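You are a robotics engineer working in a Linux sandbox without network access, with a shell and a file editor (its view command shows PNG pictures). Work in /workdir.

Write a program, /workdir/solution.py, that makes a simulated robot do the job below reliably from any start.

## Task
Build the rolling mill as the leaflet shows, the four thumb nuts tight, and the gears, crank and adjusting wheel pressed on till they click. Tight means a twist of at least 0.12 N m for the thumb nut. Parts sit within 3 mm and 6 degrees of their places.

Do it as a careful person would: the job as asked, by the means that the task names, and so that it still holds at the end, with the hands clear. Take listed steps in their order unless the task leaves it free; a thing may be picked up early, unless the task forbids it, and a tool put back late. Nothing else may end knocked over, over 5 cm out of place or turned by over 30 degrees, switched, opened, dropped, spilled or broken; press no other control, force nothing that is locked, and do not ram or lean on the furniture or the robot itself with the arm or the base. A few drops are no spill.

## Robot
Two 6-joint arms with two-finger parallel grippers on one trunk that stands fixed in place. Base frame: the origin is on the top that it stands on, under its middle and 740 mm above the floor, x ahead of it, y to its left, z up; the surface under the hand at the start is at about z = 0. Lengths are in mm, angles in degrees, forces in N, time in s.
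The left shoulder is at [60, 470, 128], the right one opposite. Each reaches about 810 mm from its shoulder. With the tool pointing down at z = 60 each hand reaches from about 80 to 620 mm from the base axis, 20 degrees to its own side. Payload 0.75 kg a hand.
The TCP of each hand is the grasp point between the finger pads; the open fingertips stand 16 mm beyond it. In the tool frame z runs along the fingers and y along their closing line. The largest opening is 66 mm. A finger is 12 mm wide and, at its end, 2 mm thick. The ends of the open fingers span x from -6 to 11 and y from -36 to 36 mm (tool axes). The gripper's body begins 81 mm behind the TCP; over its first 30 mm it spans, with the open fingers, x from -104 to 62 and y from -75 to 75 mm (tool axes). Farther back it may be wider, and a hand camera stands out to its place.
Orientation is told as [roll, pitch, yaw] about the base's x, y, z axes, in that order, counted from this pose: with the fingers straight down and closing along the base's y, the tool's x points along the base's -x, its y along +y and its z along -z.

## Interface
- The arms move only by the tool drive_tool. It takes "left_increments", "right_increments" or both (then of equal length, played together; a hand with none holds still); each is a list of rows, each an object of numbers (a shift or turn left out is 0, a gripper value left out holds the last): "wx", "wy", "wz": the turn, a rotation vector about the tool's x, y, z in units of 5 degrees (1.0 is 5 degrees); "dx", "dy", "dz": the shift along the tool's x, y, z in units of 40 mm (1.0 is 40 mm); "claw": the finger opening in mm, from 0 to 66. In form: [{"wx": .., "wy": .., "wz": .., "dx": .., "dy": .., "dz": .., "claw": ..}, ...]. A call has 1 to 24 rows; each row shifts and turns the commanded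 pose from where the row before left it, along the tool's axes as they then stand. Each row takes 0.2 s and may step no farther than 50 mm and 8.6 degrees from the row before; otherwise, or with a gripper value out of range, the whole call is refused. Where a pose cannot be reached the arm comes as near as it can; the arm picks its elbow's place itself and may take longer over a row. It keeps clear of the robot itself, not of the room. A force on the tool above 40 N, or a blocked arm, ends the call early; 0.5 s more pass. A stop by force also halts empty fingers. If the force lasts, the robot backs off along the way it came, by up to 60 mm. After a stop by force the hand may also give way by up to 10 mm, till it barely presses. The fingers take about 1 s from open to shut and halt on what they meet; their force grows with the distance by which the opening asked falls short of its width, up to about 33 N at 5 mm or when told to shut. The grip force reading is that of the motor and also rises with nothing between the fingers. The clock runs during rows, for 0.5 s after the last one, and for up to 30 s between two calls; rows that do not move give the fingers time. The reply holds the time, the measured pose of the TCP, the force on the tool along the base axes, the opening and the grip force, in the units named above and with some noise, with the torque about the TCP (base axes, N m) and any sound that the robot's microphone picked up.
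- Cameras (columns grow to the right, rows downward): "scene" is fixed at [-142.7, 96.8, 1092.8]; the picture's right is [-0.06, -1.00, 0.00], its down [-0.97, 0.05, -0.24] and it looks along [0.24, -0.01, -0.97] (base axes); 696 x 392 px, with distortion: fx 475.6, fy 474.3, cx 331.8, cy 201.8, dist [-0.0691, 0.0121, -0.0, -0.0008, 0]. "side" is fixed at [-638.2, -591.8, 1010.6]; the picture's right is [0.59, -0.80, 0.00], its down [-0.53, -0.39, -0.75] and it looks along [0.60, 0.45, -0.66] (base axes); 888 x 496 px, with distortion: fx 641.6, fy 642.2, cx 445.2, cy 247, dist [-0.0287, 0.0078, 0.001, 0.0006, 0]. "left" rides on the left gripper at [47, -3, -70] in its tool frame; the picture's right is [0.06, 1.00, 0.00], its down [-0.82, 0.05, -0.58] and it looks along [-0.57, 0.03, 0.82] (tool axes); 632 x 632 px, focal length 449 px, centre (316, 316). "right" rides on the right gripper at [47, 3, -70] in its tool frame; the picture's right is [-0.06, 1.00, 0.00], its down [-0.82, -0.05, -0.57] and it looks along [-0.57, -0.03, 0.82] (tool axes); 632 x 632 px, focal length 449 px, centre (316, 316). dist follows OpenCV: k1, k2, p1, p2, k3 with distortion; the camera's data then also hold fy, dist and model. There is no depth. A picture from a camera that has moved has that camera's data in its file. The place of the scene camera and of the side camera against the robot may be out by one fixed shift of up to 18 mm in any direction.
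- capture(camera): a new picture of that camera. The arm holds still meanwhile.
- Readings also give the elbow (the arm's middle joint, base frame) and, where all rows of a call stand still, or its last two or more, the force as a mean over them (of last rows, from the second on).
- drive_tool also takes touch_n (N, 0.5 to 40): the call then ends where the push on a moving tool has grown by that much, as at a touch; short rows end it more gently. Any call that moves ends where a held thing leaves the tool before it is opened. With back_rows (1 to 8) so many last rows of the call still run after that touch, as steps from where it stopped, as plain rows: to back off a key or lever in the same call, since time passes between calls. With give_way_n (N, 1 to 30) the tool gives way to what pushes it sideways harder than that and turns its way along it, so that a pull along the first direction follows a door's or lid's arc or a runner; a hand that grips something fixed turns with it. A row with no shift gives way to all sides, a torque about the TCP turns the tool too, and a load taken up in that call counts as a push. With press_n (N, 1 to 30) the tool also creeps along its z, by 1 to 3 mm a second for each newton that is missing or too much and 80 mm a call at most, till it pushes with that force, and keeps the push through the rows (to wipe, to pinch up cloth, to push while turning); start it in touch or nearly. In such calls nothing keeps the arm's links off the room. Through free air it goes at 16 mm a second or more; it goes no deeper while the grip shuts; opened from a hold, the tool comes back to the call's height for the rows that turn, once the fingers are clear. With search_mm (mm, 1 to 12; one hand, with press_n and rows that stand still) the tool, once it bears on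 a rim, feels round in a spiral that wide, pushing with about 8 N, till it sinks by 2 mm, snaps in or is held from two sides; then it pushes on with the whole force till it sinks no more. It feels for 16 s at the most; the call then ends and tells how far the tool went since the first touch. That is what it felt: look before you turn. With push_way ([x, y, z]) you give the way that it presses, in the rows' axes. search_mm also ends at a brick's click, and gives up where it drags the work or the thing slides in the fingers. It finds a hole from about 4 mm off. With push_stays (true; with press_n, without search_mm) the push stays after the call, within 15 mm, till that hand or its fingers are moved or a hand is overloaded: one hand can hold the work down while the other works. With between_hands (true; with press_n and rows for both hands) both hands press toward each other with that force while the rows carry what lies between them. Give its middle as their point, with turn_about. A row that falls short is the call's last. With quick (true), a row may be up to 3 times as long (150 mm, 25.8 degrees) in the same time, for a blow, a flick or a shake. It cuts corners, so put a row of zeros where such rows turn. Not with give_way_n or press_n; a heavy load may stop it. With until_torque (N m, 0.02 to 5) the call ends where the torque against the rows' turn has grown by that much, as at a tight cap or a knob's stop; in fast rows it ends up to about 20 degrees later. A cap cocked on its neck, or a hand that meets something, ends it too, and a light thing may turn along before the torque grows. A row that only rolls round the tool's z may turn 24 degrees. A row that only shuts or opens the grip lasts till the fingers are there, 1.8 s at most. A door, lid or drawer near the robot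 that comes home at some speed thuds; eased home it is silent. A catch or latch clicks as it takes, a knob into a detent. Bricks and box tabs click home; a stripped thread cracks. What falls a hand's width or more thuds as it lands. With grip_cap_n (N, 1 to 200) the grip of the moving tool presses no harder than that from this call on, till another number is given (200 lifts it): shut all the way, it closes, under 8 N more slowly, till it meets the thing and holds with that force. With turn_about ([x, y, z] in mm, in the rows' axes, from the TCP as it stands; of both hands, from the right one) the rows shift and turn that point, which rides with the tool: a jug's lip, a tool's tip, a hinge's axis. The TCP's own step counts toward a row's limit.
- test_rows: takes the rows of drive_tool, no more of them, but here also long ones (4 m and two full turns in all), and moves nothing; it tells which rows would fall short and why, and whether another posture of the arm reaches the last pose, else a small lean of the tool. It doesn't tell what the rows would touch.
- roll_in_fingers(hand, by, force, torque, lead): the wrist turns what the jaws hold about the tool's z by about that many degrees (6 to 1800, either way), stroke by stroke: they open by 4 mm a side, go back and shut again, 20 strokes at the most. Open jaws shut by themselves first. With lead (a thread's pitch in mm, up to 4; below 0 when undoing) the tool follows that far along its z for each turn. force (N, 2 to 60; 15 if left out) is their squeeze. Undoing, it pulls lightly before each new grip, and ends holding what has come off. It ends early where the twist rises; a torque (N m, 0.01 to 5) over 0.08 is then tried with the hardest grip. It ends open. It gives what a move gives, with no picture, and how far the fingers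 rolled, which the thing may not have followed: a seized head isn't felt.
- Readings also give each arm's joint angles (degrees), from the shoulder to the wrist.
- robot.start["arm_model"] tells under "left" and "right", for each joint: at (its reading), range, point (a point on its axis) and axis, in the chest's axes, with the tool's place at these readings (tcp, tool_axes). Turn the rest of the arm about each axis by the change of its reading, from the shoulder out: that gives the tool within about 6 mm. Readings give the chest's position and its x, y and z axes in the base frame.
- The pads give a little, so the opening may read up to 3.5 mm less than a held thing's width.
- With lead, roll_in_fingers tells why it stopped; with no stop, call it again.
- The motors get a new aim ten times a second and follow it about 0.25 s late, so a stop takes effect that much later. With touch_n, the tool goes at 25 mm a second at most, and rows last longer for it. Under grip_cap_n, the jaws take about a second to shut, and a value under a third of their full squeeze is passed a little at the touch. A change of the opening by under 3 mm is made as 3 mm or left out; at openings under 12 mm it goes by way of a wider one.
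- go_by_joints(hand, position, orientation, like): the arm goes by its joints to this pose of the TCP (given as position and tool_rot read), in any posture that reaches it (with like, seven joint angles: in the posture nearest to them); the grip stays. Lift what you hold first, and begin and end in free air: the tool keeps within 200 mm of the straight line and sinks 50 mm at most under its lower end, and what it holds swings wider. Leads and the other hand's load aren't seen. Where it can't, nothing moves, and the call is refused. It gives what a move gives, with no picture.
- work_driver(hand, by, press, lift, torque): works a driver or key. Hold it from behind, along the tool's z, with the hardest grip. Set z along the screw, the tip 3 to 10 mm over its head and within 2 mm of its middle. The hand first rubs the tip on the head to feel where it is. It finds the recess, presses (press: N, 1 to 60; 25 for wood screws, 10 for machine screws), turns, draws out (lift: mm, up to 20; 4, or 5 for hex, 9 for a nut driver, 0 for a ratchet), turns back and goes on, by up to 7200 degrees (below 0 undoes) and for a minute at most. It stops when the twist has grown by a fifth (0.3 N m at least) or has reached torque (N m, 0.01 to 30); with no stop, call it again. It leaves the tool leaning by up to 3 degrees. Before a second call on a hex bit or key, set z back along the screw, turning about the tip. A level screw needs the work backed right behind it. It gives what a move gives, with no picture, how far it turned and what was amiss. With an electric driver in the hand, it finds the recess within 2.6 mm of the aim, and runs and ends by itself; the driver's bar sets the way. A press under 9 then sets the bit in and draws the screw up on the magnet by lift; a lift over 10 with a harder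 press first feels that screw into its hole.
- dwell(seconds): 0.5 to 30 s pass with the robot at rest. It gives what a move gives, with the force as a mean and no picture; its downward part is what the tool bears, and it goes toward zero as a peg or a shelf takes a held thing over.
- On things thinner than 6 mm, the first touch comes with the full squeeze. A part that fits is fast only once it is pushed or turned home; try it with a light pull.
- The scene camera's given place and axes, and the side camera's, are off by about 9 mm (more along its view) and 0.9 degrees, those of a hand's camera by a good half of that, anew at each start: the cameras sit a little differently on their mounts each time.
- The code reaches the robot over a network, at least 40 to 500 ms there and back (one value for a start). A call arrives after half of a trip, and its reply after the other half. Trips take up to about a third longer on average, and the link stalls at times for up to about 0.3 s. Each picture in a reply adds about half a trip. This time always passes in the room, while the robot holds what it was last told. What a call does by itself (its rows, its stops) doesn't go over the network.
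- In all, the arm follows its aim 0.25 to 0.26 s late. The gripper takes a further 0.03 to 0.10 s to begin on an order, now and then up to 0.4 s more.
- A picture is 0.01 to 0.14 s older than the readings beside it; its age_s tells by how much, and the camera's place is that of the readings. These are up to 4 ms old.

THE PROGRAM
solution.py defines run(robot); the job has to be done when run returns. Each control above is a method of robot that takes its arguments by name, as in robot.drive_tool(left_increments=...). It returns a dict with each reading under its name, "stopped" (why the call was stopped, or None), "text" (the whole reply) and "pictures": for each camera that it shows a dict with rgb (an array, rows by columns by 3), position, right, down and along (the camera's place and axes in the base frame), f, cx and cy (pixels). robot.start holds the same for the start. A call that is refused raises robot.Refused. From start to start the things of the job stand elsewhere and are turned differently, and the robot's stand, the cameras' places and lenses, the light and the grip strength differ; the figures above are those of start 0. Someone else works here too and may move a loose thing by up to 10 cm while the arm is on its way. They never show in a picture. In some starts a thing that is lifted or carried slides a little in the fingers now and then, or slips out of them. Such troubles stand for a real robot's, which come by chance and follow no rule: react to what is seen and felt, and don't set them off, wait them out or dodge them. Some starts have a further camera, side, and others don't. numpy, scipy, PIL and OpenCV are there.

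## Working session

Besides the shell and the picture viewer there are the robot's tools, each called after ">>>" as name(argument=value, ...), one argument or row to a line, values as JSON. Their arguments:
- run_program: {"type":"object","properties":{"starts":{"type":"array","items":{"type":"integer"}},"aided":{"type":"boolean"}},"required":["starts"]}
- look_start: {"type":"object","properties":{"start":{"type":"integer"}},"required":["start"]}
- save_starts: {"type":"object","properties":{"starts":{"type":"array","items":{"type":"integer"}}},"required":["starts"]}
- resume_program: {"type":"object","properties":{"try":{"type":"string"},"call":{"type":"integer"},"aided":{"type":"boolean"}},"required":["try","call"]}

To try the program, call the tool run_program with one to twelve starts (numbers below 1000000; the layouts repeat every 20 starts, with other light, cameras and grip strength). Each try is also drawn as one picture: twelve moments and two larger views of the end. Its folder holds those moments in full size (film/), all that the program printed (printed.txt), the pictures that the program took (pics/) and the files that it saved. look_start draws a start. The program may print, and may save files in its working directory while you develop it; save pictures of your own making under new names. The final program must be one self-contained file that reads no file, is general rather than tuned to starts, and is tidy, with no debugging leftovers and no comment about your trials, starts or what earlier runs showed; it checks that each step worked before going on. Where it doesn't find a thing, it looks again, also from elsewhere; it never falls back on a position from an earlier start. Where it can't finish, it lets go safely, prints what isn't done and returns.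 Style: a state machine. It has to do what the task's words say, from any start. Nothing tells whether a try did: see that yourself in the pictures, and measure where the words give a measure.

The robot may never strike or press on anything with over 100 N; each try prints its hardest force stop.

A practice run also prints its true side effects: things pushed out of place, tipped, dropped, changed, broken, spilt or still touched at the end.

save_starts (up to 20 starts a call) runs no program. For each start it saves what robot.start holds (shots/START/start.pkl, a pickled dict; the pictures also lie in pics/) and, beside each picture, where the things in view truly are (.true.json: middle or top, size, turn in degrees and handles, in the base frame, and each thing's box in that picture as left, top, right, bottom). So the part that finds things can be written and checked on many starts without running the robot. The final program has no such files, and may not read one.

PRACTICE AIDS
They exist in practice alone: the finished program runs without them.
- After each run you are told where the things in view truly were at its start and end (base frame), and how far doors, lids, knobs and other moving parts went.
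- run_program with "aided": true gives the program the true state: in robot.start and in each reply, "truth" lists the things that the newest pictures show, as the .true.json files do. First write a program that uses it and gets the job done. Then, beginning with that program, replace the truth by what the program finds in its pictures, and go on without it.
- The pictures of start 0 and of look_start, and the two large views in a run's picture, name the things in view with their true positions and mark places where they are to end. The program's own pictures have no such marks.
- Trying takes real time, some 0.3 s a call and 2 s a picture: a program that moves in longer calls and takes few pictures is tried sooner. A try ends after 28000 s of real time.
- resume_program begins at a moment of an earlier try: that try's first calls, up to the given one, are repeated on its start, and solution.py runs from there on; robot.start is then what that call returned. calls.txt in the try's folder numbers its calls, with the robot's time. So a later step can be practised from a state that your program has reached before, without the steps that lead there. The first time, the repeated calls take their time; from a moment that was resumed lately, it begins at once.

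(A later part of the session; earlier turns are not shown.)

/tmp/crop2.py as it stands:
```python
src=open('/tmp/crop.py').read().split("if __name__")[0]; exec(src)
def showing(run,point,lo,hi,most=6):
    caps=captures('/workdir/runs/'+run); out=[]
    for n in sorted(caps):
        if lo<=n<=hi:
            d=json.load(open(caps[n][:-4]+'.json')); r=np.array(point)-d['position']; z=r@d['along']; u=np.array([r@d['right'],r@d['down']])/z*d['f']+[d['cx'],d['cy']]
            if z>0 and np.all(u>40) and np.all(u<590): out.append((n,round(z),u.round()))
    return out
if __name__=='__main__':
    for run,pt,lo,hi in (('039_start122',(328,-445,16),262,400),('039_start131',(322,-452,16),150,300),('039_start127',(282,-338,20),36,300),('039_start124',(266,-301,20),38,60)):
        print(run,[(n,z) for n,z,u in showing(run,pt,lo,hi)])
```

```bash
cd /workdir && cat src/70_bench*
```

```text
# ---------------------------------------------------------------- the bench: looking and getting about

RESTING_DOUBT = spread(4, 4, 0.4, 0.15, 0.15, 6)
STRAY_DOUBT = spread(4, 4, 3, 1.5, 1.5, 6)
PUSHED_DOUBT = spread(7, 7, 0, 0, 0, 7)
SHARP_SCORE = 0.65
MARGIN = 14.0
ELBOW_ROOM = 552.0
DETOURS = (0, 35), (0, 80), (0, 140), (50, 20), (60, 90), (130, 60), (130, 140)
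HAVENS = (30, -10, 85), (60, -10, 85)  # waist, shoulder and elbow with which the wrist has room for any turn
BARRED = 1e6
WORK_AREA = (-100, -440), (440, 440)
CLEARINGS = (330, -440), (390, -430), (450, -430)  # free bench for the right hand, mirrored for the left
LOOKOUTS = [np.array([x, y, 10.0]) for x in (90, 260) for y in (-330, -150, 150, 330)]
STOCK = {BEARING: 2, SPACER: 2, PRESSURE: 2, YOKE: 1, CRANK: 1, NUT: 4, WHEEL: 1, GEAR: 2, GROOVED: 1, PLAIN: 1}
TRAYS = {"left": (BEARING, SPACER, PRESSURE, YOKE), "right": (CRANK, NUT, WHEEL, GEAR, GROOVED, PLAIN)}
TRAY_RIMS = {YOKE: tray_shape(-94, 94, -212, 45), CRANK: tray_shape(-54, 174, -90, 227)}  # in a packed part's axes
USUAL_HEADINGS = range(-114, -65, 6)


def viewpoint(target, distance, bearing, tilt=0.0):
    """The tool's pose from which the camera sees `target` just beyond the fingertips, looking toward `bearing`."""
    sight = apply(LENS, distance * unit(np.array([0, -0.2, 1])))
    return shift(*target) @ turn(Z, bearing) @ turn(Y, -tilt) @ DOWNWARD @ shift(*-sight)


class Bench:
    """The things on the bench, and the two hands that look at them and move among them."""

    def __init__(self, robot):
        self.belief = Belief()
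        self.hands = {side: Hand(robot, side, self.belief) for side in ("left", "right")}
        self.frame, self.frame_moved = None, False
        self.things, self.trays = [], {}
        self.last_lost, self.last_poses, self.tumbled = None, {}, False

    def view(self, hand, shot=None):
        return hand.view(*(shot or hand.photo()))

    def stage(self, view, hand, but=None):
        """Tells a view where its camera is now believed to be, and what stands in the way."""
        view.pose = hand.camera.pose
        view.standing = self.solids([but])

    def solids(self, but=()):
        return [(thing.kind.shape, thing.pose) for thing in self.things if thing not in but] + list(self.trays.items())

    def sight(self, view, hand, thing, stray=None):
        """Finds a thing near where it is expected and learns from it; None if the view doesn't show that place.

        With the doubt `stray`, it is also sought where it may have got to by a push or a slip.
        """
        self.stage(view, hand, thing)
        _, known, noise = self.belief.relation(hand.camera, thing)
        doubt = known + noise + spread(0.3, 0.3, 0.3, 0.1, 0.1, 0.1)
        fit = view.locate(thing.looks, thing.pose, doubt)
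        if fit.seen < 100:
            return None
        if stray is not None:
            other = view.locate(thing.looks, thing.pose, doubt + stray)
            if other.seen > 100 and other.score > max(fit.score + 2.6 / np.sqrt(other.seen), thing.kind.least - 0.1):
                thing.fade(1.0, stray)
                fit = other
        found = bool(fit.score > thing.kind.least - (0.25 if thing is hand.held else 0.12))
        if found:
            self.belief.learn(hand.camera, thing, fit)
        return found

    def sight_mill(self, view, hand):
        """Learns from the frame and from what is built into it."""
        found = [self.sight(view, hand, self.frame, 0.3 * PUSHED_DOUBT)] * 2
        found += [self.sight(view, hand, thing) for thing in self.things if thing.built_in]
        self.frame_moved = found.count(False) > found.count(True)
        if self.frame_moved:
            raise Setback("the mill is not where it was")

    def inspect(self, hand, thing, stray):
        """Looks at a thing on the mill from where the hand is, then from other sides, and yields whenever it is found."""
        target = thing.pose[:3, 3]
        for swing in (None, 0, 50, -50):
            shot = hand.photo() if swing is None else self.look_from(hand, target, 210, self.bearing(hand, target) + swing, 10)
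            if shot is not None:
                view = self.view(hand, shot)
                self.sight_mill(view, hand)
                if self.sight(view, hand, thing, stray):
                    yield

    def discover(self, view, hand, kinds, level, headings, doubt):
        """Admits the parts that a view shows and that are still missing, each as the kind that fits it best."""
        self.stage(view, hand)
        found = []
        for kind in filter(self.missing, kinds):
            angles = [angle for angle in headings if angle < min(headings) + max(kind.period, 1)]
            for pose in view.search(kind, *WORK_AREA, level, angles, 3 + 2 * STOCK[kind]):
                rates = carried(inverse(pose)) @ self.belief.rates(hand.camera)
                fit = view.locate(kind.shape, pose, doubt + rates @ self.belief.doubt @ rates.T)
                if fit.seen > 120 and view.bears_out(kind, fit):
                    found.append((kind, fit))
        taken = self.solids()
        for kind, fit in sorted(found, key=lambda entry: -entry[1].score * entry[1].seen ** 0.1):
            core = apply(fit.pose, kind.shape.core)
            if all(shape.distance(apply(inverse(pose), core)).min() > 0 for shape, pose in taken):
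                taken.append((kind.shape, fit.pose))
                if self.missing(kind):
                    self.things.append(Thing(self.belief, kind))
                    self.place(hand, self.things[-1], fit, level, doubt)

    def place(self, hand, thing, fit, level, doubt):
        """Takes a thing to rest on a level, where a fit has it."""
        pose = shift(*fit.pose[:2, 3], level + thing.kind.rest) @ turn(Z, heading(fit.pose))
        thing.attach(None, pose, doubt + spread(30, 30, 0, 0, 0, 0))
        self.belief.learn(hand.camera, thing, fit)

    def forget(self, thing):
        """Counts a part as missing; unless it stood on the bench, it may have tumbled."""
        if thing in self.things:
            self.things.remove(thing)
            self.last_lost, self.last_poses[thing.kind] = np.r_[thing.pose[:2, 3], 10], thing.pose
            self.tumbled |= thing.fallen or thing.parent is not None

    def loose(self, kind):
        return [thing for thing in self.things if thing.kind is kind and not thing.built_in]

    def missing(self, kind):
        return STOCK[kind] - sum(thing.kind is kind for thing in self.things)

    def clearances(self, hand, postures, hull, but=None):
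        """For each posture, how far a hull stays from each obstacle."""
        chains = [hand.joints.chain(posture + hand.joints.local) for posture in postures]
        points, radii = np.array([apply(chain[-1], hull[:, :3]) for chain in chains]), hull[:, 3]
        columns = [[ELBOW_ROOM - chain[2][1, 3] for chain in chains], np.min(points[..., 2] - radii, axis=1) - TRAY_FLOOR]
        for shape, pose in [(shape, np.eye(4)) for shape in (MAST, ARM_BASES, ROOM)] + self.solids([hand.held, but]):
            columns.append(np.min(shape.distance(apply(inverse(pose), points)) - radii, axis=1))
        return np.column_stack(columns)

    def crowding(self, hand, pose, hull=None, but=None):
        """How badly a pose falls short of keeping clear of everything; infinite if it can't be reached."""
        posture = hand.posture(pose)
        if posture is None:
            return np.inf
        gaps = self.clearances(hand, [posture], hand.hull() if hull is None else hull, but)
        return np.sum(np.maximum(MARGIN - gaps, 0) ** 2)

    def roomiest(self, hand, poses, claw=None):
        """The first of some poses that keeps clear, else the least crowded."""
        return min(poses, key=lambda pose: self.crowding(hand, pose, hand.hull(claw)))

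    def waypoints(self, hand, first, last):
        """Postures that a way between two others may pass, in order: lifted off the direct way, or high above the bench."""
        def lifted(shares):
            for share, (ahead, up) in itertools.product(shares, DETOURS):
                posture = first + share * (last - first)
                yield hand.posture(shift(ahead, 0, up) @ hand.pose_at(posture), posture)

        havens = [np.r_[arm, posture[3:]] for posture in (first, last) for arm in HAVENS]
        stops = [first, *lifted((0, 0.15, 0.35)), *havens, *lifted((0.6, 0.85, 1)), last]
        return [posture for posture in stops if posture is not None]

    def route(self, hand, goal, claw=None):
        """Postures from here to a pose, along the shortest of many detours that keeps clear; None if none does."""
        first, last, hull = hand.wanted, hand.posture(goal), hand.hull(claw)
        if last is None:
            return None
        needed = np.minimum(self.clearances(hand, [first, last], hull).min(axis=0) - 1, MARGIN)
        stops, paths = self.waypoints(hand, first, last), {}
        poses = np.array([hand.pose_at(posture) for posture in stops])
        costs = np.triu(size(poses[:, None, :3, 3] - poses[:, :3, 3]) + 10, 1)
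        while True:
            totals, before = dijkstra(costs, indices=0, return_predecessors=True)
            if totals[-1] > BARRED:
                return None
            legs = [(before[-1], len(stops) - 1)]
            while legs[0][0]:
                legs.insert(0, (before[legs[0][0]], legs[0][0]))
            if all(leg in paths for leg in legs):
                return [posture for leg in legs for posture in paths[leg]]
            for a, b in set(legs) - set(paths):
                gap, angle = apart(poses[a], poses[b])
                count = int(max(gap / 24, angle / 7, np.abs(stops[b] - stops[a]).max() / 7)) + 1
                paths[a, b] = np.linspace(stops[a], stops[b], count + 1)[1:]
                gaps = self.clearances(hand, paths[a, b], hull).min(axis=0)
                costs[a, b] += 200 * np.any(gaps < needed) + 150 * np.maximum(needed - gaps, 0).sum()
                costs[a, b] += BARRED * np.any(gaps < np.minimum(needed - 3, 4))

    def travel(self, hand, goal, claw=None):
        if hand.adrift:
            hand.resume()
        path = self.route(hand, goal, claw)
        if path is None:
            raise Setback(f"the {hand.side} arm finds no free way")
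        hand.steer(path, claw)
        if min(abs(posture[4]) for posture in path) < 30:
            hand.settle()

    def bearing(self, hand, target):
        return np.degrees(np.arctan2(*(target - hand.joints.shoulder)[1::-1]))

    def park(self, hand):
        self.travel(hand, shift(310, -400 * hand.joints.sign, 230) @ DOWNWARD)

    def look_from(self, hand, target, distance, bearing, tilt=0.0):
        """A picture of a place from a given side; None where the hand can't go."""
        pose = viewpoint(target, distance, bearing, tilt)
        if self.crowding(hand, pose) > 0 or self.route(hand, pose) is None:
            return None
        self.travel(hand, pose)
        return hand.photo()

    def find_frame(self, view, hand):
        """Finds the frame in a view of an arm whose errors are still unknown."""
        self.stage(view, hand, self.frame)
        fits = []
        for pose in view.search(PLINTH, (30, -140), (330, 170), 0, range(-180, 0, 6), 6):
            rates = carried(inverse(pose)) @ self.belief.rates(hand.camera)
            doubt = RESTING_DOUBT + rates @ self.belief.doubt @ rates.T
            rough = view.fit(PLINTH.shape, pose, doubt, blurs=(10, 8, 6, 5, 4, 3, 2, 2))
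            fits.append(view.fit(FRAME.shape, pose, doubt, rough.pose, blurs=(6, 5, 4, 3, 2, 1.5, 1, 1, 0.8)))
        best = max(fits, key=lambda fit: fit.score, default=None)
        if best is None or best.score < 0.5 or best.seen < 600:
            return False
        if self.frame is None:
            self.frame, self.frame_moved = Thing(self.belief, FRAME), True
            self.things.append(self.frame)
        if self.frame_moved:
            self.place(hand, self.frame, best, 0, spread(0, 0, 0.3, 0.1, 0.1, 20))
        else:
            self.belief.learn(hand.camera, self.frame, best)
        self.frame_moved = False
        return True

    def calibrate(self, hand):
        """Looks at the frame from several sides, which tells its place, the arm's errors and the camera's acuity."""
        target, scores = np.array([165.0, 25, 50]), []
        for distance, swing, tilt in ((310, 0, 0), (280, 0, 25), (250, -35, -10), (250, 35, -10), (230, -75, 0),
                                      (230, 75, 0), (200, 0, 12)):
            shot = self.look_from(hand, target, distance, self.bearing(hand, target) + swing, tilt)
            if shot is None:
                continue
            if not hand.mounted and hand.held is None:
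                hand.find_mount(shot[0])
            view = self.view(hand, shot)
            if (scores and self.sight(view, hand, self.frame)) or self.find_frame(view, hand):
                self.stage(view, hand, self.frame)
                scores.append(view.fit(FRAME.shape, self.frame.pose, BETWEEN_VIEWS).score)
                target = apply(self.frame.pose, 65 * Z)
        hand.acuity = np.clip(hand.acuity * (np.median(scores) / SHARP_SCORE if len(scores) > 2 else 0.93), 0.7, 1)
        if len(scores) < 3:
            raise Setback(f"the {hand.side} camera does not find the frame")

    def take_stock(self, hand):
        """Looks over a hand's tray till its parts are all found."""
        side = -hand.joints.sign
        for x, bearing in ((100, 0), (190, 0), (200, -35 * side), (90, -60 * side)):
            shot = self.look_from(hand, np.array([x, 235 * side, 15]), 270, bearing, -22)
            if shot is None:
                continue
            view = self.view(hand, shot)
            for thing in self.things:
                self.sight(view, hand, thing)
            self.discover(view, hand, TRAYS[hand.side], TRAY_FLOOR, USUAL_HEADINGS, RESTING_DOUBT)
            self.find_trays(view)
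            if not any(map(self.missing, TRAYS[hand.side])):
                break

    def find_trays(self, view):
        """Admits each tray whose rim a view shows round the parts that are packed in it."""
        for kind, shape in TRAY_RIMS.items():
            for part in self.loose(kind) if shape not in self.trays else ():
                fit = view.fit(shape, raised(part.pose, -TRAY_FLOOR), spread(1.5, 1.5, 0.3, 0.1, 0.1, 0.7))
                if fit.seen > 800 and fit.score > 0.4:
                    self.trays[shape] = fit.pose

    def lookouts(self):
        """Places to look for missing parts, beginning where the last one went missing."""
        if self.last_lost is None:
            return LOOKOUTS
        return sorted(LOOKOUTS + [self.last_lost], key=lambda spot: np.linalg.norm(spot - self.last_lost))

    def overlook(self, hand, spot, sides, distances, tilt):
        """A view of a spot from the first of some sides that is free, with the known things brought up to date."""
        for swing, distance in itertools.product(sides, distances):
            shot = self.look_from(hand, spot, distance, self.bearing(hand, spot) + swing, tilt)
            if shot is not None:
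                view = self.view(hand, shot)
                for thing in list(self.things):
                    knocked = self.tumbled and thing is not self.frame and not thing.built_in
                    found = self.sight(view, hand, thing, thing.lying(PUSHED_DOUBT) if knocked else None)
                    if found is False and knocked and tilt < 0:
                        self.forget(thing)
                self.stage(view, hand)
                return view
        return None

    def look_for_strays(self, hand, spot, attempt):
        """Looks for missing parts round a spot, however they are turned, from a side that changes with each attempt."""
        view = self.overlook(hand, spot, np.roll([0, 40, -40, 80, -80], 1 - max(attempt, 1)), (270, 330), -22)
        if view is not None and not self.tumbled:
            self.discover(view, hand, STOCK, TRAY_FLOOR / 2, range(-180, 180, 6), STRAY_DOUBT)
        if view is not None and (self.tumbled or attempt > 1):
            view.mute()
            for kind in filter(self.missing, STOCK):
                fits = refine(view, kind, rummage(view, kind, spot, 150, 60))
                for pose in distinct(kind, [fit.pose for fit in fits if fit.score > kind.least - 0.05], 3, 1):
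                    view.standing = self.solids()
                    if self.missing(kind) and possible(view, kind, pose):
                        self.examine(view, hand, kind, pose)

    def examine(self, first, hand, kind, guess):
        """Looks from several sides at what may be a fallen part, and admits it as it lies in all the views."""
        spot, views, poses = apply(guess, kind.shape.middle), [first], [guess] + flipped(kind, guess)
        for sides in ((-75, -45, -110), (0, 15, -15), (75, 45, 110)):
            view = self.overlook(hand, spot, sides, (190, 230, 280), 8)
            if view is not None:
                view.mute()
                fits = refine(view, kind, poses + rummage(view, kind, spot, 24, 15))
                views, poses = [view] + views, poses + distinct(kind, [fit.pose for fit in fits], 3, 3)
        fits = max((agree(views[::-1], kind, pose) for pose in poses), key=lambda fits: sum(fit.merit for fit in fits))
        if fits and np.average([fit.score for fit in fits], weights=[fit.seen for fit in fits]) > kind.least:
            part, last = Thing(self.belief, kind), self.last_poses.get(kind, turn(Z, np.mean(USUAL_HEADINGS)))
            part.attach(None, pointed(kind, tidied(kind, fits[-1].pose), last), 2 * BETWEEN_VIEWS)
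            part.fallen = True
            self.things.append(part)
```

```bash
cd /workdir && sed -n 165,235p src/90_machine*; cat src/80_steps*; cat src/40_view*
```

```text
    def askew(self):
        """Whether the part has swung round between the pads."""
        return apart(self.part.local @ self.grip.pose, np.eye(4))[1] > 6

    @property
    def fits_back(self):
        """Whether the held part came from the bench, and the hand has as much room to set it back as it had to take it."""
        then, now = (self.bench.crowding(self.hand, self.origin @ grip) for grip in (self.grip.pose, inverse(self.part.local)))
        return self.origin[2, 3] < 40 and now < then + 100 and not self.grip.righting

    def lost(self, why):
        self.bench.forget(self.part)
        return Setback(f"the {self.part.kind.name} {why}")

    def spot(self):
        """A new look at the part where it lies."""
        if not self.bench.sight(self.bench.view(self.hand), self.hand, self.part, self.part.lying(PUSHED_DOUBT)):
            raise self.lost("is not where it was")

    def feel(self, view):
        """Sees how the part lies in the fingers, where it may have slid."""
        self.part.fade(1.0, 0.05 * self.held_doubt)
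        if not (self.gripped and self.bench.sight(view, self.hand, self.part, 6 * self.held_doubt)):
            raise Setback(f"the {self.part.kind.name} is not seen in the fingers")

    def watch(self):
        """A new look at the held part and at the mill."""
        view = self.bench.view(self.hand)
        self.feel(view)
        self.bench.sight_mill(view, self.hand)

    def lean(self, force):
        """Pushes with a force in the seat's axes, from the point on its axis that the part has reached."""
        posture = self.hand.posture(self.before_seat(self.off_seat()[2]), self.hand.wanted)
        self.hand.bear((self.bench.frame.pose @ self.seat)[:3, :3] @ force, posture)

    def rock(self, axis):
        """Tilts the part to and fro about an axis of its seat, under the push that it bears."""
        place = self.bench.frame.pose @ self.seat @ shift(z=self.off_seat()[2])
        angles = 2.5 * np.sin(np.linspace(0, 2 * np.pi, 13)[1:])
        self.hand.follow([place @ turn(axis, angle) @ inverse(self.part.local) for angle in angles], learn=0)

    def draw_off(self):
        self.hand.retreat((self.off_seat()[2] - self.step.reach - 12) * self.way)

    # -------- states: fetching a part

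    def survey(self):
        """Finds the frame and the parts, and learns each arm's errors."""
        for side in ("right", "left"):
            self.use(self.bench.hands[side])
            self.bench.calibrate(self.hand)
            self.bench.take_stock(self.hand)
        self.surveyed = True
        return self.search

    def search(self):
        """Looks for the mill if it has moved, and for missing parts, from new sides after each setback."""
        bench = self.bench
        if bench.frame_moved:
            bench.calibrate(self.hand)
        for spot in bench.lookouts():
            if not any(map(bench.missing, STOCK)):
                break
            self.use(bench.hands["left" if spot[1] > 0 else "right"])
            bench.look_for_strays(self.hand, spot, self.setbacks)
        bench.tumbled &= any(map(bench.missing, STOCK))
        return self.choose

    def choose(self):
        """Picks the part for the next step and the way to grip it."""
# ---------------------------------------------------------------- the leaflet

@dataclasses.dataclass
class Grip:
    """The tool's pose in a part's axes, the part's width there, and whether it serves only to set the part upright."""
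    pose: np.ndarray
    width: float
    righting: bool = False


@dataclasses.dataclass
class Hold:
    """How a kind of part is gripped: its width, the fingertips' height on it, and the tool's possible turns."""
    width: float
    tip: float
    bearings: tuple = (0,)
    pitches: tuple = (0,)

    def grips(self):
        """The tool's poses in the part's axes."""
        return [shift(z=self.tip + 4.2 * abs(np.sin(np.radians(pitch)))) @ turn(Z, bearing) @ turn(Y, pitch)
                @ DOWNWARD @ shift(-PAD, 0, -FINGERTIP) for bearing, pitch in itertools.product(self.bearings, self.pitches)]


HOLDS = {BEARING: Hold(18, 4, (90, -90)), SPACER: Hold(18, 16.5, (90, -90)), PRESSURE: Hold(18, 12, (90, -90)),
         YOKE: Hold(30, 2, (0, 180)), PLAIN: Hold(32, -5, (180,)), GROOVED: Hold(32, -5, (180,)), NUT: Hold(21, 2.5),
         GEAR: Hold(32, 1.3, pitches=(14, 20, 27, 34)), CRANK: Hold(HUB_WIDTH, 3, (180, 162, 198), (14, 20, 27, 34)),
         WHEEL: Hold(44, 13, pitches=(0, -12, -22, 12, 22))}
FACES = {GEAR: (GEAR_FACE, HUB_WIDTH + 2.5), CRANK: (14, 15)}  # the height of a face to push on, and the opening for that


def round_nips(middle, width):
    return [(shift(*middle) @ turn(Z, angle), width) for angle in range(0, 180, 15)]


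def block_nips(height):
    return [(shift(z=height / 2), 60)] + [(shift(0, y, height / 2) @ way, width) for y in (-13, 13)
                                          for way, width in ((turn(Z, 90), 18), (turn(X, 90), height))]


# The places at which the fingers can take a part that has fallen over: they close along y, on so wide a piece.
NIPS = {BEARING: block_nips(20), SPACER: block_nips(33), PRESSURE: block_nips(21),
        YOKE: [(shift(x, 0, 6), width) for x, width in ((-40, 60), (0, 30), (40, 60))],
        PLAIN: [(shift(), 32)], GROOVED: [(shift(), 32)], NUT: round_nips((0, 0, 7), 21) + [(shift(z=7) @ turn(X, 90), 14)],
        GEAR: round_nips((0, 0, 5), 32), WHEEL: round_nips((0, 0, 18), 44) + round_nips((0, 0, 6), 20),
        CRANK: round_nips((0, 0, 7), HUB_WIDTH) + round_nips((46.8, 0, 30), 15.6)}


def righting_grips(kind, pose):
    """The grips on a fallen part that come from above."""
    for (nip, width), pitch, roll in itertools.product(NIPS[kind], range(0, 360, 12), (0, 180)):
        grip = nip @ turn(Y, pitch) @ turn(Z, roll) @ shift(-PAD, 0, 3 - FINGERTIP)
        if tilt_of(pose @ grip) > 128:
            yield Grip(grip, width, True)


def best_rest(kind, grip):
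    """The most upright pose on the origin in which a grip can set a part down, and how much work that leaves."""
    options = []
    for pitch in range(-46, 39, 6):
        pose = kind.shape.grounded(turn(Y, pitch) @ DOWNWARD @ inverse(grip))
        tilt, height = tilt_of(pose), apply(pose, kind.shape.middle)[2]
        tips = apply(pose @ grip, FINGER[1:3])[:, 2].min()
        options.append((700 * round(tilt / 90) + 0.4 * wrapped(tilt, 90) ** 2 + 12 * height + 40 * min(tips - 1, 0) ** 2
                        + 0.02 * pitch ** 2, pose))
    return min(options, key=lambda option: option[0])


def toppled(kind, pose):
    """The pose into which a part tips when it is let go: with its steepest axis upright."""
    axis = max([*pose[:3, :3].T, *-pose[:3, :3].T], key=lambda axis: axis[2])
    return kind.shape.grounded(from_twist(np.r_[0, 0, 0, np.degrees(cross(axis, Z))]) @ pose)


def rise(tool):
    """The most upward way that runs between the fingers."""
    return unit(Z - tool[2, 1] * tool[:3, 1])


@dataclasses.dataclass(eq=False)
class Step:
    """A part goes along its own -z to a seat in the frame's axes, where it is laid, screwed, pressed or handed over.

    It is guided over the last `stroke` of that way, is clear of everything at `reach`, and is let
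    go `early` where the fingers have no room to go on.  It has to meet its guide within `play`,
    and the hand may trail its command by `lag` on the way.
    """
    kind: Kind
    side: str
    seat: np.ndarray
    stroke: float
    reach: float
    early: float = 0.0
    manner: str = "lay"
    play: tuple = (1.1, 1.1)
    lag: float = np.inf


def over_posts(kind, x, level, early=0.0):
    return Step(kind, "left", shift(x, 0, level), POST_TOP - level, POST_TOP - level, early)


def into_bearings(kind, level):
    return Step(kind, "right", shift(z=level), 16, POST_TOP + 16 - level, play=(0.6, 1.5))


def onto_thread(x, y):
    return Step(NUT, "right" if x > 0 else "left", shift(x, y, NUT_SEAT), POST_TOP - NUT_SEAT, 15, manner="screw", lag=6)


def onto_shaft(kind, start, tip, level):
    return Step(kind, "right", shift(start, 0, level) @ turn(Y, 90), tip - start, tip - start, manner="press", lag=3)


def handover(side):
    """Rests a nut on the yoke, where both hands reach it."""
    return Step(NUT, side, shift(25, 0, YOKE_TOP), 0, 22, manner="rest")


def leaflet():
    return [over_posts(BEARING, 40, 50), over_posts(BEARING, -40, 50), into_bearings(PLAIN, LOWER_AXIS),
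            over_posts(SPACER, 40, 70, 1.0), over_posts(SPACER, -40, 70, 1.0), into_bearings(GROOVED, UPPER_AXIS),
            over_posts(PRESSURE, 40, 103, 4.5), over_posts(PRESSURE, -40, 103, 4.5), over_posts(YOKE, 0, 124),
            *(onto_thread(x, y) for x, y in POSTS),
            onto_shaft(GEAR, 51, 81.5, LOWER_AXIS), onto_shaft(GEAR, 51, 64.7, UPPER_AXIS),
            onto_shaft(CRANK, 65, 81.5, LOWER_AXIS), Step(WHEEL, "right", shift(z=144), 12, 12, manner="press")]


def alike(kind):
    """The turns about its z that are all one to a round part; any other part is built in as it was packed."""
    return [turn(Z, angle) for angle in range(0, 360, 360 if kind.period >= 180 else int(kind.period) or 15)]
# ---------------------------------------------------------------- fitting shapes to pictures

DRAWS = 1.3 * np.random.default_rng(0).standard_normal((1500, 6))
CHANCE = 0.42


@dataclasses.dataclass
class Fit:
    """A shape's pose in one picture, and what its edges tell about it.

    `score` is the share of the length `seen` that was met, `merit` the length met beyond chance.
    """
    pose: np.ndarray
    score: float = 0.0
    seen: float = 0.0
    merit: float = 0.0
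    information: np.ndarray = None
    pull: np.ndarray = None


class View:
    """One picture, the camera's pose, and the things known to stand in it.

    `acuity` is the share of the edges that a blurred camera shows; scores make up for it.
    """

    def __init__(self, picture, pose, acuity=1.0):
        self.rgb = picture["rgb"]
        self.pose, self.acuity = pose, acuity
        self.focal = picture["f"]
        self.centre = np.array([picture["cx"], picture["cy"]]) - 0.5
        self.blind = np.zeros(self.rgb.shape[:2], np.uint8)
        self.standing = []
        image = cv2.GaussianBlur(np.sqrt(self.rgb.astype(np.float32) + 10), (0, 0), 0.7)
        self.slope = [cv2.Scharr(image, cv2.CV_32F, *way) for way in ((1, 0), (0, 1))]
        grain = np.percentile(np.sum(self.slope[0][::3, ::3] ** 2 + self.slope[1][::3, ::3] ** 2, axis=2), 40)
        self.slope = [s / (np.sqrt(grain) + 0.7) for s in self.slope]

    def pixels(self, points):
        """Pixels of points given in the camera's axes."""
        return points[..., :2] / np.maximum(points[..., 2:], 5.0) * self.focal + self.centre

    def project(self, points):
        return self.pixels(apply(inverse(self.pose), points))

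    def shows(self, pixels, border=3):
        (height, width), x, y = self.blind.shape, pixels[..., 0], pixels[..., 1]
        inside = (x > border) & (x < width - 1 - border) & (y > border) & (y < height - 1 - border)
        return inside & (self.blind[(inside * (y + 0.5)).astype(int), (inside * (x + 0.5)).astype(int)] == 0)

    def eye(self, pose):
        return apply(inverse(pose), self.pose[:3, 3])

    def hidden(self, points):
        """Which of the points lie in or behind the things that stand in the view."""
        hidden = np.zeros(len(points), bool)
        rays = unit(points - self.pose[:3, 3])
        for shape, pose in self.standing:
            middle = apply(pose, shape.middle) - self.pose[:3, 3]
            near = (rays @ middle) ** 2 > middle @ middle - shape.radius ** 2
            if near.any():
                hidden[near] |= shape.hides(apply(inverse(pose), points[near]), self.eye(pose))
        return hidden

    def visible(self, shape, pose):
        """The edge points of a shape that this picture shows: points, directions, rows of its table."""
        points, along, rows = shape.outline(self.eye(pose))
        free = self.shows(self.project(apply(pose, points))) & ~self.hidden(apply(pose, points + shape.mouths[rows]))
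        return points[free], along[free], rows[free]

    def linearise(self, pose, points, along):
        """Pixels of edge points, the edges' normals there, and how a twist of the pose moves them."""
        local = inverse(self.pose) @ pose
        placed = apply(local, points)
        pixels = self.pixels(placed)
        run = self.pixels(placed + 0.1 * along @ local[:3, :3].T) - pixels
        normals = unit(run[:, ::-1] * [1, -1])
        depth = np.maximum(placed[:, 2:], 5.0)
        outward = -dot(normals, pixels - self.centre)[:, None]
        rate = np.hstack([normals * self.focal, outward]) / depth @ local[:3, :3]
        return pixels, normals, np.hstack([rate, np.radians(cross(points, rate))]), size(run) * 10

    def edges(self, pixels, normals, bright, reach):
        """Along each normal: the offsets at which the picture has an edge of that direction, and its clarity."""
        offsets = np.arange(-np.ceil(reach) - 1, np.ceil(reach) + 1.5, 0.5, dtype=np.float32)
        px, py, nx, ny = np.hstack([pixels, normals]).T.astype(np.float32)[..., None]
        x, y = px + offsets * nx, py + offsets * ny
        gx, gy = (sum(cv2.remap(s, x + k * ny, y - k * nx, cv2.INTER_LINEAR, borderMode=cv2.BORDER_REPLICATE)
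                      for k in (-1.2, 0, 1.2)).transpose(2, 0, 1).copy() / 3 for s in self.slope)
        rise = gx * nx + gy * ny
        height = np.sqrt(np.sum(rise ** 2, axis=0)) * (rise.sum(axis=0) * bright[:, None] >= 0)
        skew = np.sqrt(np.sum((gx * ny - gy * nx) ** 2, axis=0))[:, 1:-1]
        before, here, after = height[:, :-2], height[:, 1:-1], height[:, 2:]
        peak = (here >= before) & (here > after) & self.shows(np.dstack([x, y])[:, 1:-1], 1)
        fine = 0.25 * (before - after) / np.minimum(before - 2 * here + after, -1e-6)
        clarity = np.maximum(here - 1.5 * skew, 0) ** 2
        return offsets[1:-1] + np.clip(fine, -0.5, 0.5), np.where(peak, clarity / (clarity + 4.0), 0)

    def match(self, pixels, normals, bright, blur):
        """The likeliest edge near each point: its offset, and the trust that it earns."""
        offsets, clarity = self.edges(pixels, normals, bright, 2.5 * blur)
        likely = clarity ** 2 * np.exp(-0.5 * (offsets / blur) ** 2)
        total = likely.sum(axis=1)
        return np.sum(likely * offsets, axis=1) / (total + 1e-9), total / (total + 0.15)

    def fit(self, shape, prior, doubt, start=None, blurs=(4, 3, 2, 1.5, 1, 1, 0.8)):
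        """Draws a shape onto the picture's edges, held to `prior` with the covariance `doubt`."""
        pose = prior if start is None else start
        stiffness = np.linalg.inv(doubt)
        for step, blur in enumerate(blurs):
            if step % 2 == 0:
                points, along, rows = self.visible(shape, pose)
                if len(rows) < 8:
                    return Fit(pose)
            pixels, normals, rates, stretch = self.linearise(pose, points, along)
            offsets, trust = self.match(pixels, normals, shape.table[rows, 13], blur)
            length = shape.table[rows, 11] * np.minimum(stretch * shape.spacing, 5.0)
            runs = shape.table[rows, 12].astype(int)
            weights = length * trust
            weights = weights / (15.0 + np.bincount(runs, weights)[runs]) / (0.4 * blur) ** 2
            information = rates.T @ (rates * weights[:, None])
            pull = rates.T @ (weights * offsets)
            twist = np.linalg.solve(information + stiffness, pull - stiffness @ to_twist(inverse(prior) @ pose))
            pose = pose @ from_twist(twist)
        trust = trust / self.acuity
        merit = length / np.maximum(shape.table[rows, 11], 0.6) @ (trust - CHANCE)
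        return Fit(pose, length @ trust / length.sum(), length.sum(), merit, information, pull - information @ twist)

    def field(self):
        """The crisp edges' directions as doubled angles, blurred so that a rough pose already meets them."""
        gx, gy = self.slope
        xx, yy, xy = np.sum(gx * gx, axis=2), np.sum(gy * gy, axis=2), np.sum(gx * gy, axis=2)
        height = np.sqrt(xx + yy)
        crisp = np.maximum(height - 0.8 * cv2.GaussianBlur(height, (0, 0), 2.5), 0) ** 2 * (self.blind == 0)
        field = np.dstack([xx - yy, 2 * xy]) * (crisp / (crisp + 2) / (xx + yy + 1))[..., None]
        return cv2.GaussianBlur(field.astype(np.float32), (0, 0), 1.6)

    def mute(self):
        """Takes the edges of the things that are known out of the rough scores."""
        for shape, pose in self.standing:
            for pixel in self.project(apply(pose, self.visible(shape, pose)[0])):
                cv2.circle(self.field, tuple(map(int, pixel + 0.5)), 4, (0, 0), -1)

    def scan(self, shape, pose, edges, twists, most=120):
        """Rough scores of a shape's edges at many small twists off a pose."""
        if len(edges[0]) < 20:
            return np.zeros(len(twists))
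        points, along, rows = (values[::len(values) // most + 1] for values in edges)
        _, normals, _, stretch = self.linearise(pose, points, along)
        local = inverse(self.pose) @ pose
        moves = [0 * points + axis for axis in (X, Y, Z)] + [np.radians(cross(axis, points)) for axis in (X, Y, Z)]
        terms = np.array([apply(local, points)] + [move @ local[:3, :3].T for move in moves], np.float32)
        x, y, z = np.column_stack([np.ones(len(twists)), twists]).astype(np.float32) @ terms.transpose(2, 0, 1).copy()
        scale, (cx, cy) = np.float32(self.focal) / np.maximum(z, 5), self.centre.astype(np.float32)
        field = cv2.remap(self.field, x * scale + cx, y * scale + cy, cv2.INTER_LINEAR)
        nx, ny = normals.T
        weights = shape.table[rows, 11] * np.minimum(stretch * shape.spacing, 5.0)
        wanted = np.column_stack([nx * nx - ny * ny, 2 * nx * ny]) * (weights / weights.sum())[:, None]
        return field.reshape(len(twists), -1) @ wanted.ravel().astype(np.float32)

    def locate(self, shape, prior, doubt):
        """The best fit of a shape that is expected at `prior`, begun from several likely poses."""
        points, along, rows = self.visible(shape, prior)
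        if len(rows) < 20:
            return Fit(prior)
        rates = self.linearise(prior, points, along)[2]
        root = np.linalg.cholesky(doubt)
        twists, starts = DRAWS @ root.T, []
        scores = self.scan(shape, prior, (points, along, rows), twists) - 0.001 * np.sum(DRAWS ** 2, axis=1)
        for twist in twists[np.argsort(-scores)[:40]]:
            if len(starts) < 8 and all(np.std(rates @ (twist - other)) > 1.8 for other in starts):
                starts.append(twist)
        fits = [self.fit(shape, prior, doubt)]
        fits += [self.fit(shape, prior, doubt, prior @ from_twist(twist), (2.5, 2, 1.5, 1, 1, 0.8)) for twist in starts]
        strain = [np.sum(np.linalg.solve(root, to_twist(inverse(prior) @ fit.pose)) ** 2) for fit in fits]
        return fits[np.argmax([fit.score - 0.002 * cost for fit, cost in zip(fits, strain)])]

    def marked(self, shape, pose, least=0.2):
        """Whether the picture has a shape's holes and ticks, or its edges if it has none of those."""
        points, along, rows = self.visible(shape, pose)
        bright = shape.table[rows, 13]
        telling = (bright != 0) | ~shape.table[:, 13].any()
        if telling.sum() < 10:
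            return False
        pixels, normals, _, _ = self.linearise(pose, points[telling], along[telling])
        return self.match(pixels, normals, bright[telling], 1.5)[1].mean() > least * self.acuity

    def tells(self, kind, pose):
        """Whether a roller shows its own features and not the other one's; any other part passes."""
        return kind not in TOKENS or all(self.marked(shape, pose, least) == (other is kind)
                                         for other, (shape, least) in TOKENS.items())

    def bears_out(self, kind, fit):
        """Whether a fit is good enough, and of the right colour and markings, to be a part of this kind."""
        return (fit.score > kind.least and self.marked(kind.shape, fit.pose) and self.tells(kind, fit.pose)
                and self.coloured(kind.colour, apply(fit.pose, kind.shape.core)))

    def tones(self):
        red, green, blue = np.moveaxis(cv2.blur(self.rgb.astype(np.float32), (3, 3)) + 2, 2, 0)
        brightness = np.maximum(red, green)
        return np.dstack([np.log(red / green), np.log(green / blue), brightness / np.median(brightness[self.blind == 0])])

    def coloured(self, colour, points):
        """Whether a set of points, or each of several sets, shows a colour on average."""
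        pixels = self.project(points)
        shown = self.shows(pixels)[..., None]
        at = np.where(shown, pixels + 0.5, 0).astype(int)
        tone = np.sum(self.tones[at[..., 1], at[..., 0]] * shown, axis=-2) / (shown.sum(axis=-2) + 1e-9)
        red, yellow, brightness = np.moveaxis(tone, -1, 0)
        values = np.stack([np.degrees(np.arctan2(yellow, red)), np.hypot(red, yellow), brightness], axis=-1)
        low, high = np.transpose(COLOURS[colour])
        return (shown.mean(axis=(-2, -1)) > 0.6) & np.all((values >= low) & (values < high), axis=-1)

    def search(self, kind, low, high, level, headings, most):
        """The likeliest poses of a kind of part that rests at `level` between the corners `low` and `high`."""
        side = 44
        grid = np.array([(x, y, 0) for x in range(1 - side // 2, side // 2, 2) for y in range(1 - side // 2, side // 2, 2)])
        found = []
        for x, y in itertools.product(*(np.arange(a + side / 2, b + side / 2, side) for a, b in zip(low, high))):
            if not self.shows(self.project(grid + [x, y, level])).any():
                continue
            for angle in headings:
                pose = shift(x, y, level + kind.rest) @ turn(Z, angle)
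                steps = grid[self.coloured(kind.colour, grid[:, None] + apply(pose, kind.shape.core))]
                if len(steps):
                    twists = np.hstack([steps @ pose[:3, :3], 0 * steps])
                    scores = self.scan(kind.shape, pose, self.visible(kind.shape, pose), twists)
                    found.append((scores.max(), shift(*steps[scores.argmax()]) @ pose))
        poses = []
        for score, pose in sorted(found, key=lambda entry: -entry[0]):
            if score > 0.05 and all(gap > 8 or angle > 20 for gap, angle in (apart(pose, other) for other in poses)):
                poses.append(pose)
                if len(poses) == most:
                    break
        return poses
```

```bash
cd /workdir && cat src/20_shape* src/50_belief*; cat /tmp/crop.py; cat /tmp/t7.py; cat dev/build.py; nproc
```

```text
# ---------------------------------------------------------------- shapes

class Shape:
    """A thing as the camera finds it: points along its edges, and solids that hide what lies behind."""

    def __init__(self, spacing=1.5):
        self.spacing = spacing
        self.runs = []
        self.boxes = []
        self.rods = []

    def count(self, length):
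        return max(2, int(length / self.spacing))

    def add(self, points, along, outward=(0, 0, 0), radius=0.0, side=0, weight=1.0, bright=0):
        """`bright` is 1 where the edge's left, seen from outside, is the brighter side, and -1 for its right."""
        n = len(points)
        self.runs.append(np.column_stack([
            points, np.broadcast_to(along, (n, 3)), np.broadcast_to(outward, (n, 3)),
            np.tile([radius, side, weight, len(self.runs), bright], (n, 1))]))

    def line(self, a, b, **kind):
        a, b = np.array(a, float), np.array(b, float)
        n = self.count(np.linalg.norm(b - a))
        self.add(a + np.outer((np.arange(n) + 0.5) / n, b - a), unit(b - a), **kind)

    def loop(self, corners, **kind):
        for a, b in zip(corners, corners[1:] + corners[:1]):
            self.line(a, b, **kind)

    def ring(self, axis, centre, radius, arc=(0, 360), **kind):
        u, v = np.eye(3)[(axis + 1) % 3], np.eye(3)[(axis + 2) % 3]
        pieces = max(1, round((arc[1] - arc[0]) / 90))
        ends = np.radians(np.linspace(*arc, pieces + 1))
        for first, last in zip(ends, ends[1:]):
            n = self.count(1.3 * radius * (last - first)) + 1
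            angle = (first + (last - first) * (np.arange(n) + 0.5) / n)[:, None]
            self.add(centre + radius * (np.cos(angle) * u + np.sin(angle) * v),
                     np.cos(angle) * v - np.sin(angle) * u, **kind)

    def bore(self, centre, radius, face, weight):
        """The dark mouth of a hole along z, in the upper (1) or the lower (-1) face."""
        self.ring(2, centre, radius, outward=face * Z, bright=-face, weight=weight)

    def solid(self, low, high, inset=0.3):
        self.boxes.append((np.array(low, float) + inset, np.array(high, float) - inset))

    def box(self, low, high, rounding=0.0, foot=0.5, weight=1.0):
        """A block with its twelve edges; `foot` weighs those that it stands on."""
        self.solid(low, high, 0.3 + 0.35 * rounding)
        core = np.array([np.add(low, rounding), np.subtract(high, rounding)])
        for axis, first, second in itertools.product(range(3), (0, 1), (0, 1)):
            ends, outward = core.copy(), np.zeros(3)
            for other, end in (((axis + 1) % 3, first), ((axis + 2) % 3, second)):
                ends[:, other] = core[end, other]
                outward[other] = 2 * end - 1
            share = foot if outward[2] < 0 else 1.0
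            if share:
                self.line(*ends, outward=unit(outward), radius=rounding, weight=weight * share)

    def rod(self, axis, start, length, radius, rims=(1.0, 1.0), weight=1.0):
        """A cylinder with its two flanks and, as `rims` weighs them, its two rims."""
        start = np.array(start, float)
        end = start + length * np.eye(3)[axis]
        self.rods.append((axis, start, length, radius))
        for side in (-1, 1) if weight else ():
            self.line(start, end, radius=radius, side=side, weight=weight)
        for centre, share in zip((start, end), rims):
            if share:
                self.ring(axis, centre, radius, weight=share)

    def table(self):
        return np.vstack(self.runs)

    def core(self):
        """A few points spread through the thing's body."""
        edges = self.table[::len(self.table) // 60, :3]
        points = np.vstack([edges.mean(axis=0) + share * (edges - edges.mean(axis=0)) for share in (0.8, 0.45)])
        points = points[self.distance(points) < 0]
        return points[::len(points) // 20]

    def mouths(self):
        """The way from each edge point of a hole out to the surface."""
        return np.abs(self.table[:, 13:14]) * self.table[:, 6:9]

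    def middle(self):
        return self.table[:, :3].mean(axis=0)

    def radius(self):
        return np.max(size(self.table[:, :3] - self.middle) + self.table[:, 9]) + 2

    def lowest(self, pose):
        """The height of the thing's lowest point."""
        points, along, radius = self.table[:, 0:3], self.table[:, 3:6], self.table[:, 9]
        return np.min(apply(pose, points)[:, 2] - radius * size(cross(along, pose[2, :3])))

    def grounded(self, pose):
        """A pose turned as this one, but with the thing lying on the origin."""
        return shift(*-apply(pose, self.middle)[:2], -self.lowest(pose)) @ pose

    def outline(self, eye):
        """The edge points that `eye` could see: points, directions, and their rows of the table."""
        points, along, outward = self.table[:, 0:3], self.table[:, 3:6], self.table[:, 6:9]
        radius, side = self.table[:, 9:10], self.table[:, 10:11]
        sight = eye - points
        sight -= along * dot(sight, along)[:, None]
        sine = np.minimum(radius / np.maximum(size(sight)[:, None], 1e-6), 1)
        sight = unit(sight)
        across = cross(along, sight)
        lean = dot(across, outward)[:, None]
        across = across * np.where(side, side, np.sign(lean)) * np.sqrt(1 - sine ** 2) + sight * sine
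        grazed = (side != 0) | (np.abs(lean) > 0.707)
        points = points + radius * np.where(grazed, across, outward)
        rows = np.flatnonzero(grazed[:, 0] | (dot(sight, outward) >= 0))
        rows = rows[~self.hides(points[rows] + self.mouths[rows], eye)]
        return points[rows], along[rows], rows

    def hides(self, points, eye):
        """Which of the points this thing's solids keep from `eye`."""
        first = 0.5 / size(eye - points)
        points, way = points.T.copy(), (eye - points + 1e-7).T.copy()
        hidden = np.zeros(len(first), bool)
        for low, high in self.boxes:
            a, b = (low[:, None] - points) / way, (high[:, None] - points) / way
            hidden |= np.maximum(np.minimum(a, b).max(0), first) < np.minimum(np.maximum(a, b).min(0), 1)
        for axis, start, length, radius in self.rods:
            u, v = (axis + 1) % 3, (axis + 2) % 3
            du, dv, square = points[u] - start[u], points[v] - start[v], way[u] ** 2 + way[v] ** 2
            middle = -(du * way[u] + dv * way[v]) / square
            half = np.sqrt(np.maximum(middle ** 2 - (du ** 2 + dv ** 2 - (radius - 0.25) ** 2) / square, 0))
            a = (start[axis] + 0.25 - points[axis]) / way[axis]
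            b = a + (length - 0.5) / way[axis]
            hidden |= (np.maximum(np.maximum(middle - half, np.minimum(a, b)), first)
                       < np.minimum(np.minimum(middle + half, np.maximum(a, b)), 1))
        return hidden

    def distance(self, points):
        """How far the points lie from this thing's solids."""
        points = np.moveaxis(points, -1, 0).copy()
        gaps = [[np.maximum(a - p, p - b) for p, a, b in zip(points, low, high)] for low, high in self.boxes]
        for axis, start, length, radius in self.rods:
            along, u, v = (points[(axis + k) % 3] - start[(axis + k) % 3] for k in range(3))
            gaps.append([np.abs(along - length / 2) - length / 2, np.sqrt(u * u + v * v) - radius])
        return np.min([np.sqrt(np.sum(np.maximum(gap, 0) ** 2, axis=0)) + np.minimum(np.max(gap, axis=0), 0) for gap in gaps], axis=0)
# ---------------------------------------------------------------- what is believed

PICTURE_DOUBT = spread(0.15, 0.15, 0.25, 0.05, 0.05, 0.05)


class Belief:
    """A Kalman filter over a tree of poses: joints, tools, cameras, the frame and its parts."""

    def __init__(self):
        self.nodes = []
        self.doubt = np.zeros((0, 0))

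    def enlist(self, node):
        self.nodes.append(node)
        self.doubt = np.pad(self.doubt, (0, 6))
        return slice(len(self.doubt) - 6, len(self.doubt))

    def rates(self, node):
        """How the state's errors move a node, as a twist in the base frame."""
        rates = np.zeros((6, len(self.doubt)))
        while node is not None:
            rates[:, node.slot] = node.own_rates()
            node = node.parent
        return rates

    def relation(self, camera, node):
        """The rates of a node's pose as a camera sees it, and the doubt of that pose and of a picture of it."""
        rates = carried(inverse(node.pose)) @ (self.rates(node) - self.rates(camera))
        lens = carried(inverse(node.pose) @ camera.pose)
        return rates, rates @ self.doubt @ rates.T, lens @ PICTURE_DOUBT @ lens.T

    def learn(self, camera, node, fit):
        """Takes in what a fit tells about a node and the camera that saw it."""
        rates, known, noise = self.relation(camera, node)
        surprise = fit.pull - fit.information @ to_twist(inverse(fit.pose) @ node.pose)
        gain = self.doubt @ rates.T @ np.linalg.inv(np.eye(6) + fit.information @ (known + noise))
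        change = gain @ surprise
        self.doubt = self.doubt - gain @ fit.information @ rates @ self.doubt
        self.doubt = (self.doubt + self.doubt.T) / 2
        for each in self.nodes:
            each.nudge(change[each.slot])


class Node:
    """A pose that is known only roughly, relative to a parent (None for the base frame)."""

    def __init__(self, belief, parent, local, doubt):
        self.belief = belief
        self.slot = belief.enlist(self)
        self.attach(parent, local, doubt)

    def attach(self, parent, local, doubt):
        self.parent, self.local = parent, local
        self.fade(0.0, doubt)

    def fade(self, kept, doubt):
        """Keeps only a share of what is known about this node, and adds a doubt."""
        self.belief.doubt[self.slot] *= kept
        self.belief.doubt[:, self.slot] *= kept
        self.belief.doubt[self.slot, self.slot] += doubt

    @property
    def pose(self):
        return self.local if self.parent is None else self.parent.pose @ self.local

    def own_rates(self):
        return carried(self.pose)

    def nudge(self, twist):
        self.local = self.local @ from_twist(twist)


class Thing(Node):
    """The frame or one of its parts."""

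    def __init__(self, belief, kind):
        super().__init__(belief, None, np.eye(4), np.zeros((6, 6)))
        self.kind, self.looks = kind, kind.shape
        self.built_in = self.fallen = False

    def lying(self, doubt):
        """A doubt in the base frame's axes, in the thing's own."""
        back = np.kron(np.eye(2), self.pose[:3, :3].T)
        return back @ doubt @ back.T


exec(open('/workdir/dev/offline.py').read())
import sys
flush_view=lambda:None; log=lambda *a:None
num=lambda l:int(l[1:5]) if l[:1]=='[' and l[1:5].strip().isdigit() else -1
def view_at(run,n,width=None):
    run='/workdir/runs/'+run; caps=captures(run); L=open(run+'/log.txt').read().splitlines()
    sts=[f for f in sorted(glob.glob(run+'/s*.bin')) if int(os.path.basename(f)[1:5])<=n]
    m=state(sts[-1]); DBG['m']=m; b=m.bench
    trav=[(num(l),l.split()[l.split().index('travel')+1],np.array(l.split('q [')[1].strip(']').split(),float)) for l in L if ' travel ' in l]
    _,s,q=[t for t in trav if t[0]<n][-1]; h=b.hands['left' if s=='l' else 'right']
    gr=[float(l.split('->')[1].split()[0]) for l in L if '   grip ' in l and num(l)<n]
    h.width=width or h.width
    p=pic(caps[n]); v=h.view(p,reading(h,p,q)); b.stage(v,h); return m,v
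def tile(v,shape,pose,r=70,k=3):
    c=v.project(apply(pose,shape.middle[None]))[0].astype(int)
    im=np.pad((255*(v.rgb/255.)**.7).astype(np.uint8),((200,200),(200,200),(0,0)))[c[1]-r+200:c[1]+r+200,c[0]-r+200:c[0]+r+200]
    im=cv2.resize(im,None,fx=k,fy=k,interpolation=cv2.INTER_CUBIC); raw=im.copy()
    P,A,rows=v.visible(shape,pose)
    if len(P):
        px,n,_,_=v.linearise(pose,P,A); t=v.match(px,n,shape.table[rows,13],.8)[1]
        for u,w in zip(px,t):
            q=(u-c+r+.5)*k-.5; cv2.circle(im,(int(q[0]),int(q[1])),1,(0,255,0) if w>.5 else (255,0,255),-1)
    return np.vstack([raw[::-1,::-1],im[::-1,::-1]])[...,::-1]
if __name__=='__main__' and len(sys.argv)<2:
    T=shift(278.5,-374.5,14)@turn(Y,180); out=[]
    for n,w in ((39,47),(48,47),(55,66),(59,41)):
        m,v=view_at('039_start122',n,w)
        v.standing=[(s,p) for s,p in v.standing if size(p[:3,3]-T[:3,3])>10]
        f=v.locate(GEAR.shape,T,spread(4,4,1,1,1,1)); print(n,f.score,f.seen,f.pose[:3,3],tilt_of(f.pose))
        P,A,rows=v.visible(GEAR.shape,f.pose); px,nn,_,_=v.linearise(f.pose,P,A); t=v.match(px,nn,GEAR.shape.table[rows,13],.8)[1]; r=GEAR.shape.table[rows,12]
        print({int(k):(int((r==k).sum()),round(float(t[r==k].mean()),2)) for k in np.unique(r)})
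        out.append(tile(v,GEAR.shape,f.pose,75,3))
    cv2.imwrite('/tmp/m1.png',np.hstack(out))
src=open('/tmp/crop2.py').read().split("if __name__=='__main__':\n    for run")[0]; exec(src)
G=GUISES[GEAR]
def runs(v,shape,f):
    P,A,rows=v.visible(shape,f.pose); px,nn,_,_=v.linearise(f.pose,P,A); t=v.match(px,nn,shape.table[rows,13],.8)[1]; r=shape.table[rows,12]
    return {int(k):(int((r==k).sum()),round(float(t[r==k].mean()),2)) for k in np.unique(r)}
out=[]
for run,pt,ns in (('039_start122',(328,-440,17),(267,277,292,282)),('039_start131',(322,-452,17),(154,176)),('039_start127',(282,-338,20),(40,53,71)),('039_start122',(278,-375,7),(48,59))):
    for n in ns:
        m,v=view_at(run,n,41 if n==59 else 45); v.standing=[(s,p) for s,p in v.standing if size(p[:3,3]-pt)>15]; v.mute(); t0=time.time()
        fs=refine(v,G,rummage(v,G,np.array(pt,float),24,15))
        if not fs: print(n,'none'); continue
        f=fs[0]; print(run[-3:],n,'%.2f %.0f m%.0f'%(f.score,f.seen,f.merit),apply(f.pose,7*Z).round(),'tilt %.0f'%tilt_of(f.pose),'%.1fs'%(time.time()-t0),flush=True)
        out.append(tile(v,G.shape,f.pose,int(449*28/size(f.pose[:3,3]-v.pose[:3,3])),3)); out[-1]=cv2.resize(out[-1],(300,600))
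out+= [0*out[0]]*(12-len(out)); cv2.imwrite('/tmp/m1.png',np.vstack([np.hstack(out[:6]),np.hstack(out[6:12])]))
"""build.py [dev files...] [runs/X/sNNNN_state.bin]: src/* (+ dev hooks) -> solution.py"""
import glob,sys,base64,os
s=''.join(open(f).read().rstrip()+'\n\n\n' for f in sorted(glob.glob('/workdir/src/*.py')))
for f in sys.argv[1:]:
    if f.endswith('.bin'): s+='STATE=%r\nSTATE_CALL=%d\n'%(base64.b64encode(open(f,'rb').read()),int(os.path.basename(f)[1:5]))
    else: s+=open('/workdir/dev/'+f).read()+'\n\n'
open('/workdir/solution.py','w').write(s.rstrip()+'\n')
print(len(s.splitlines()),'lines')
2
```

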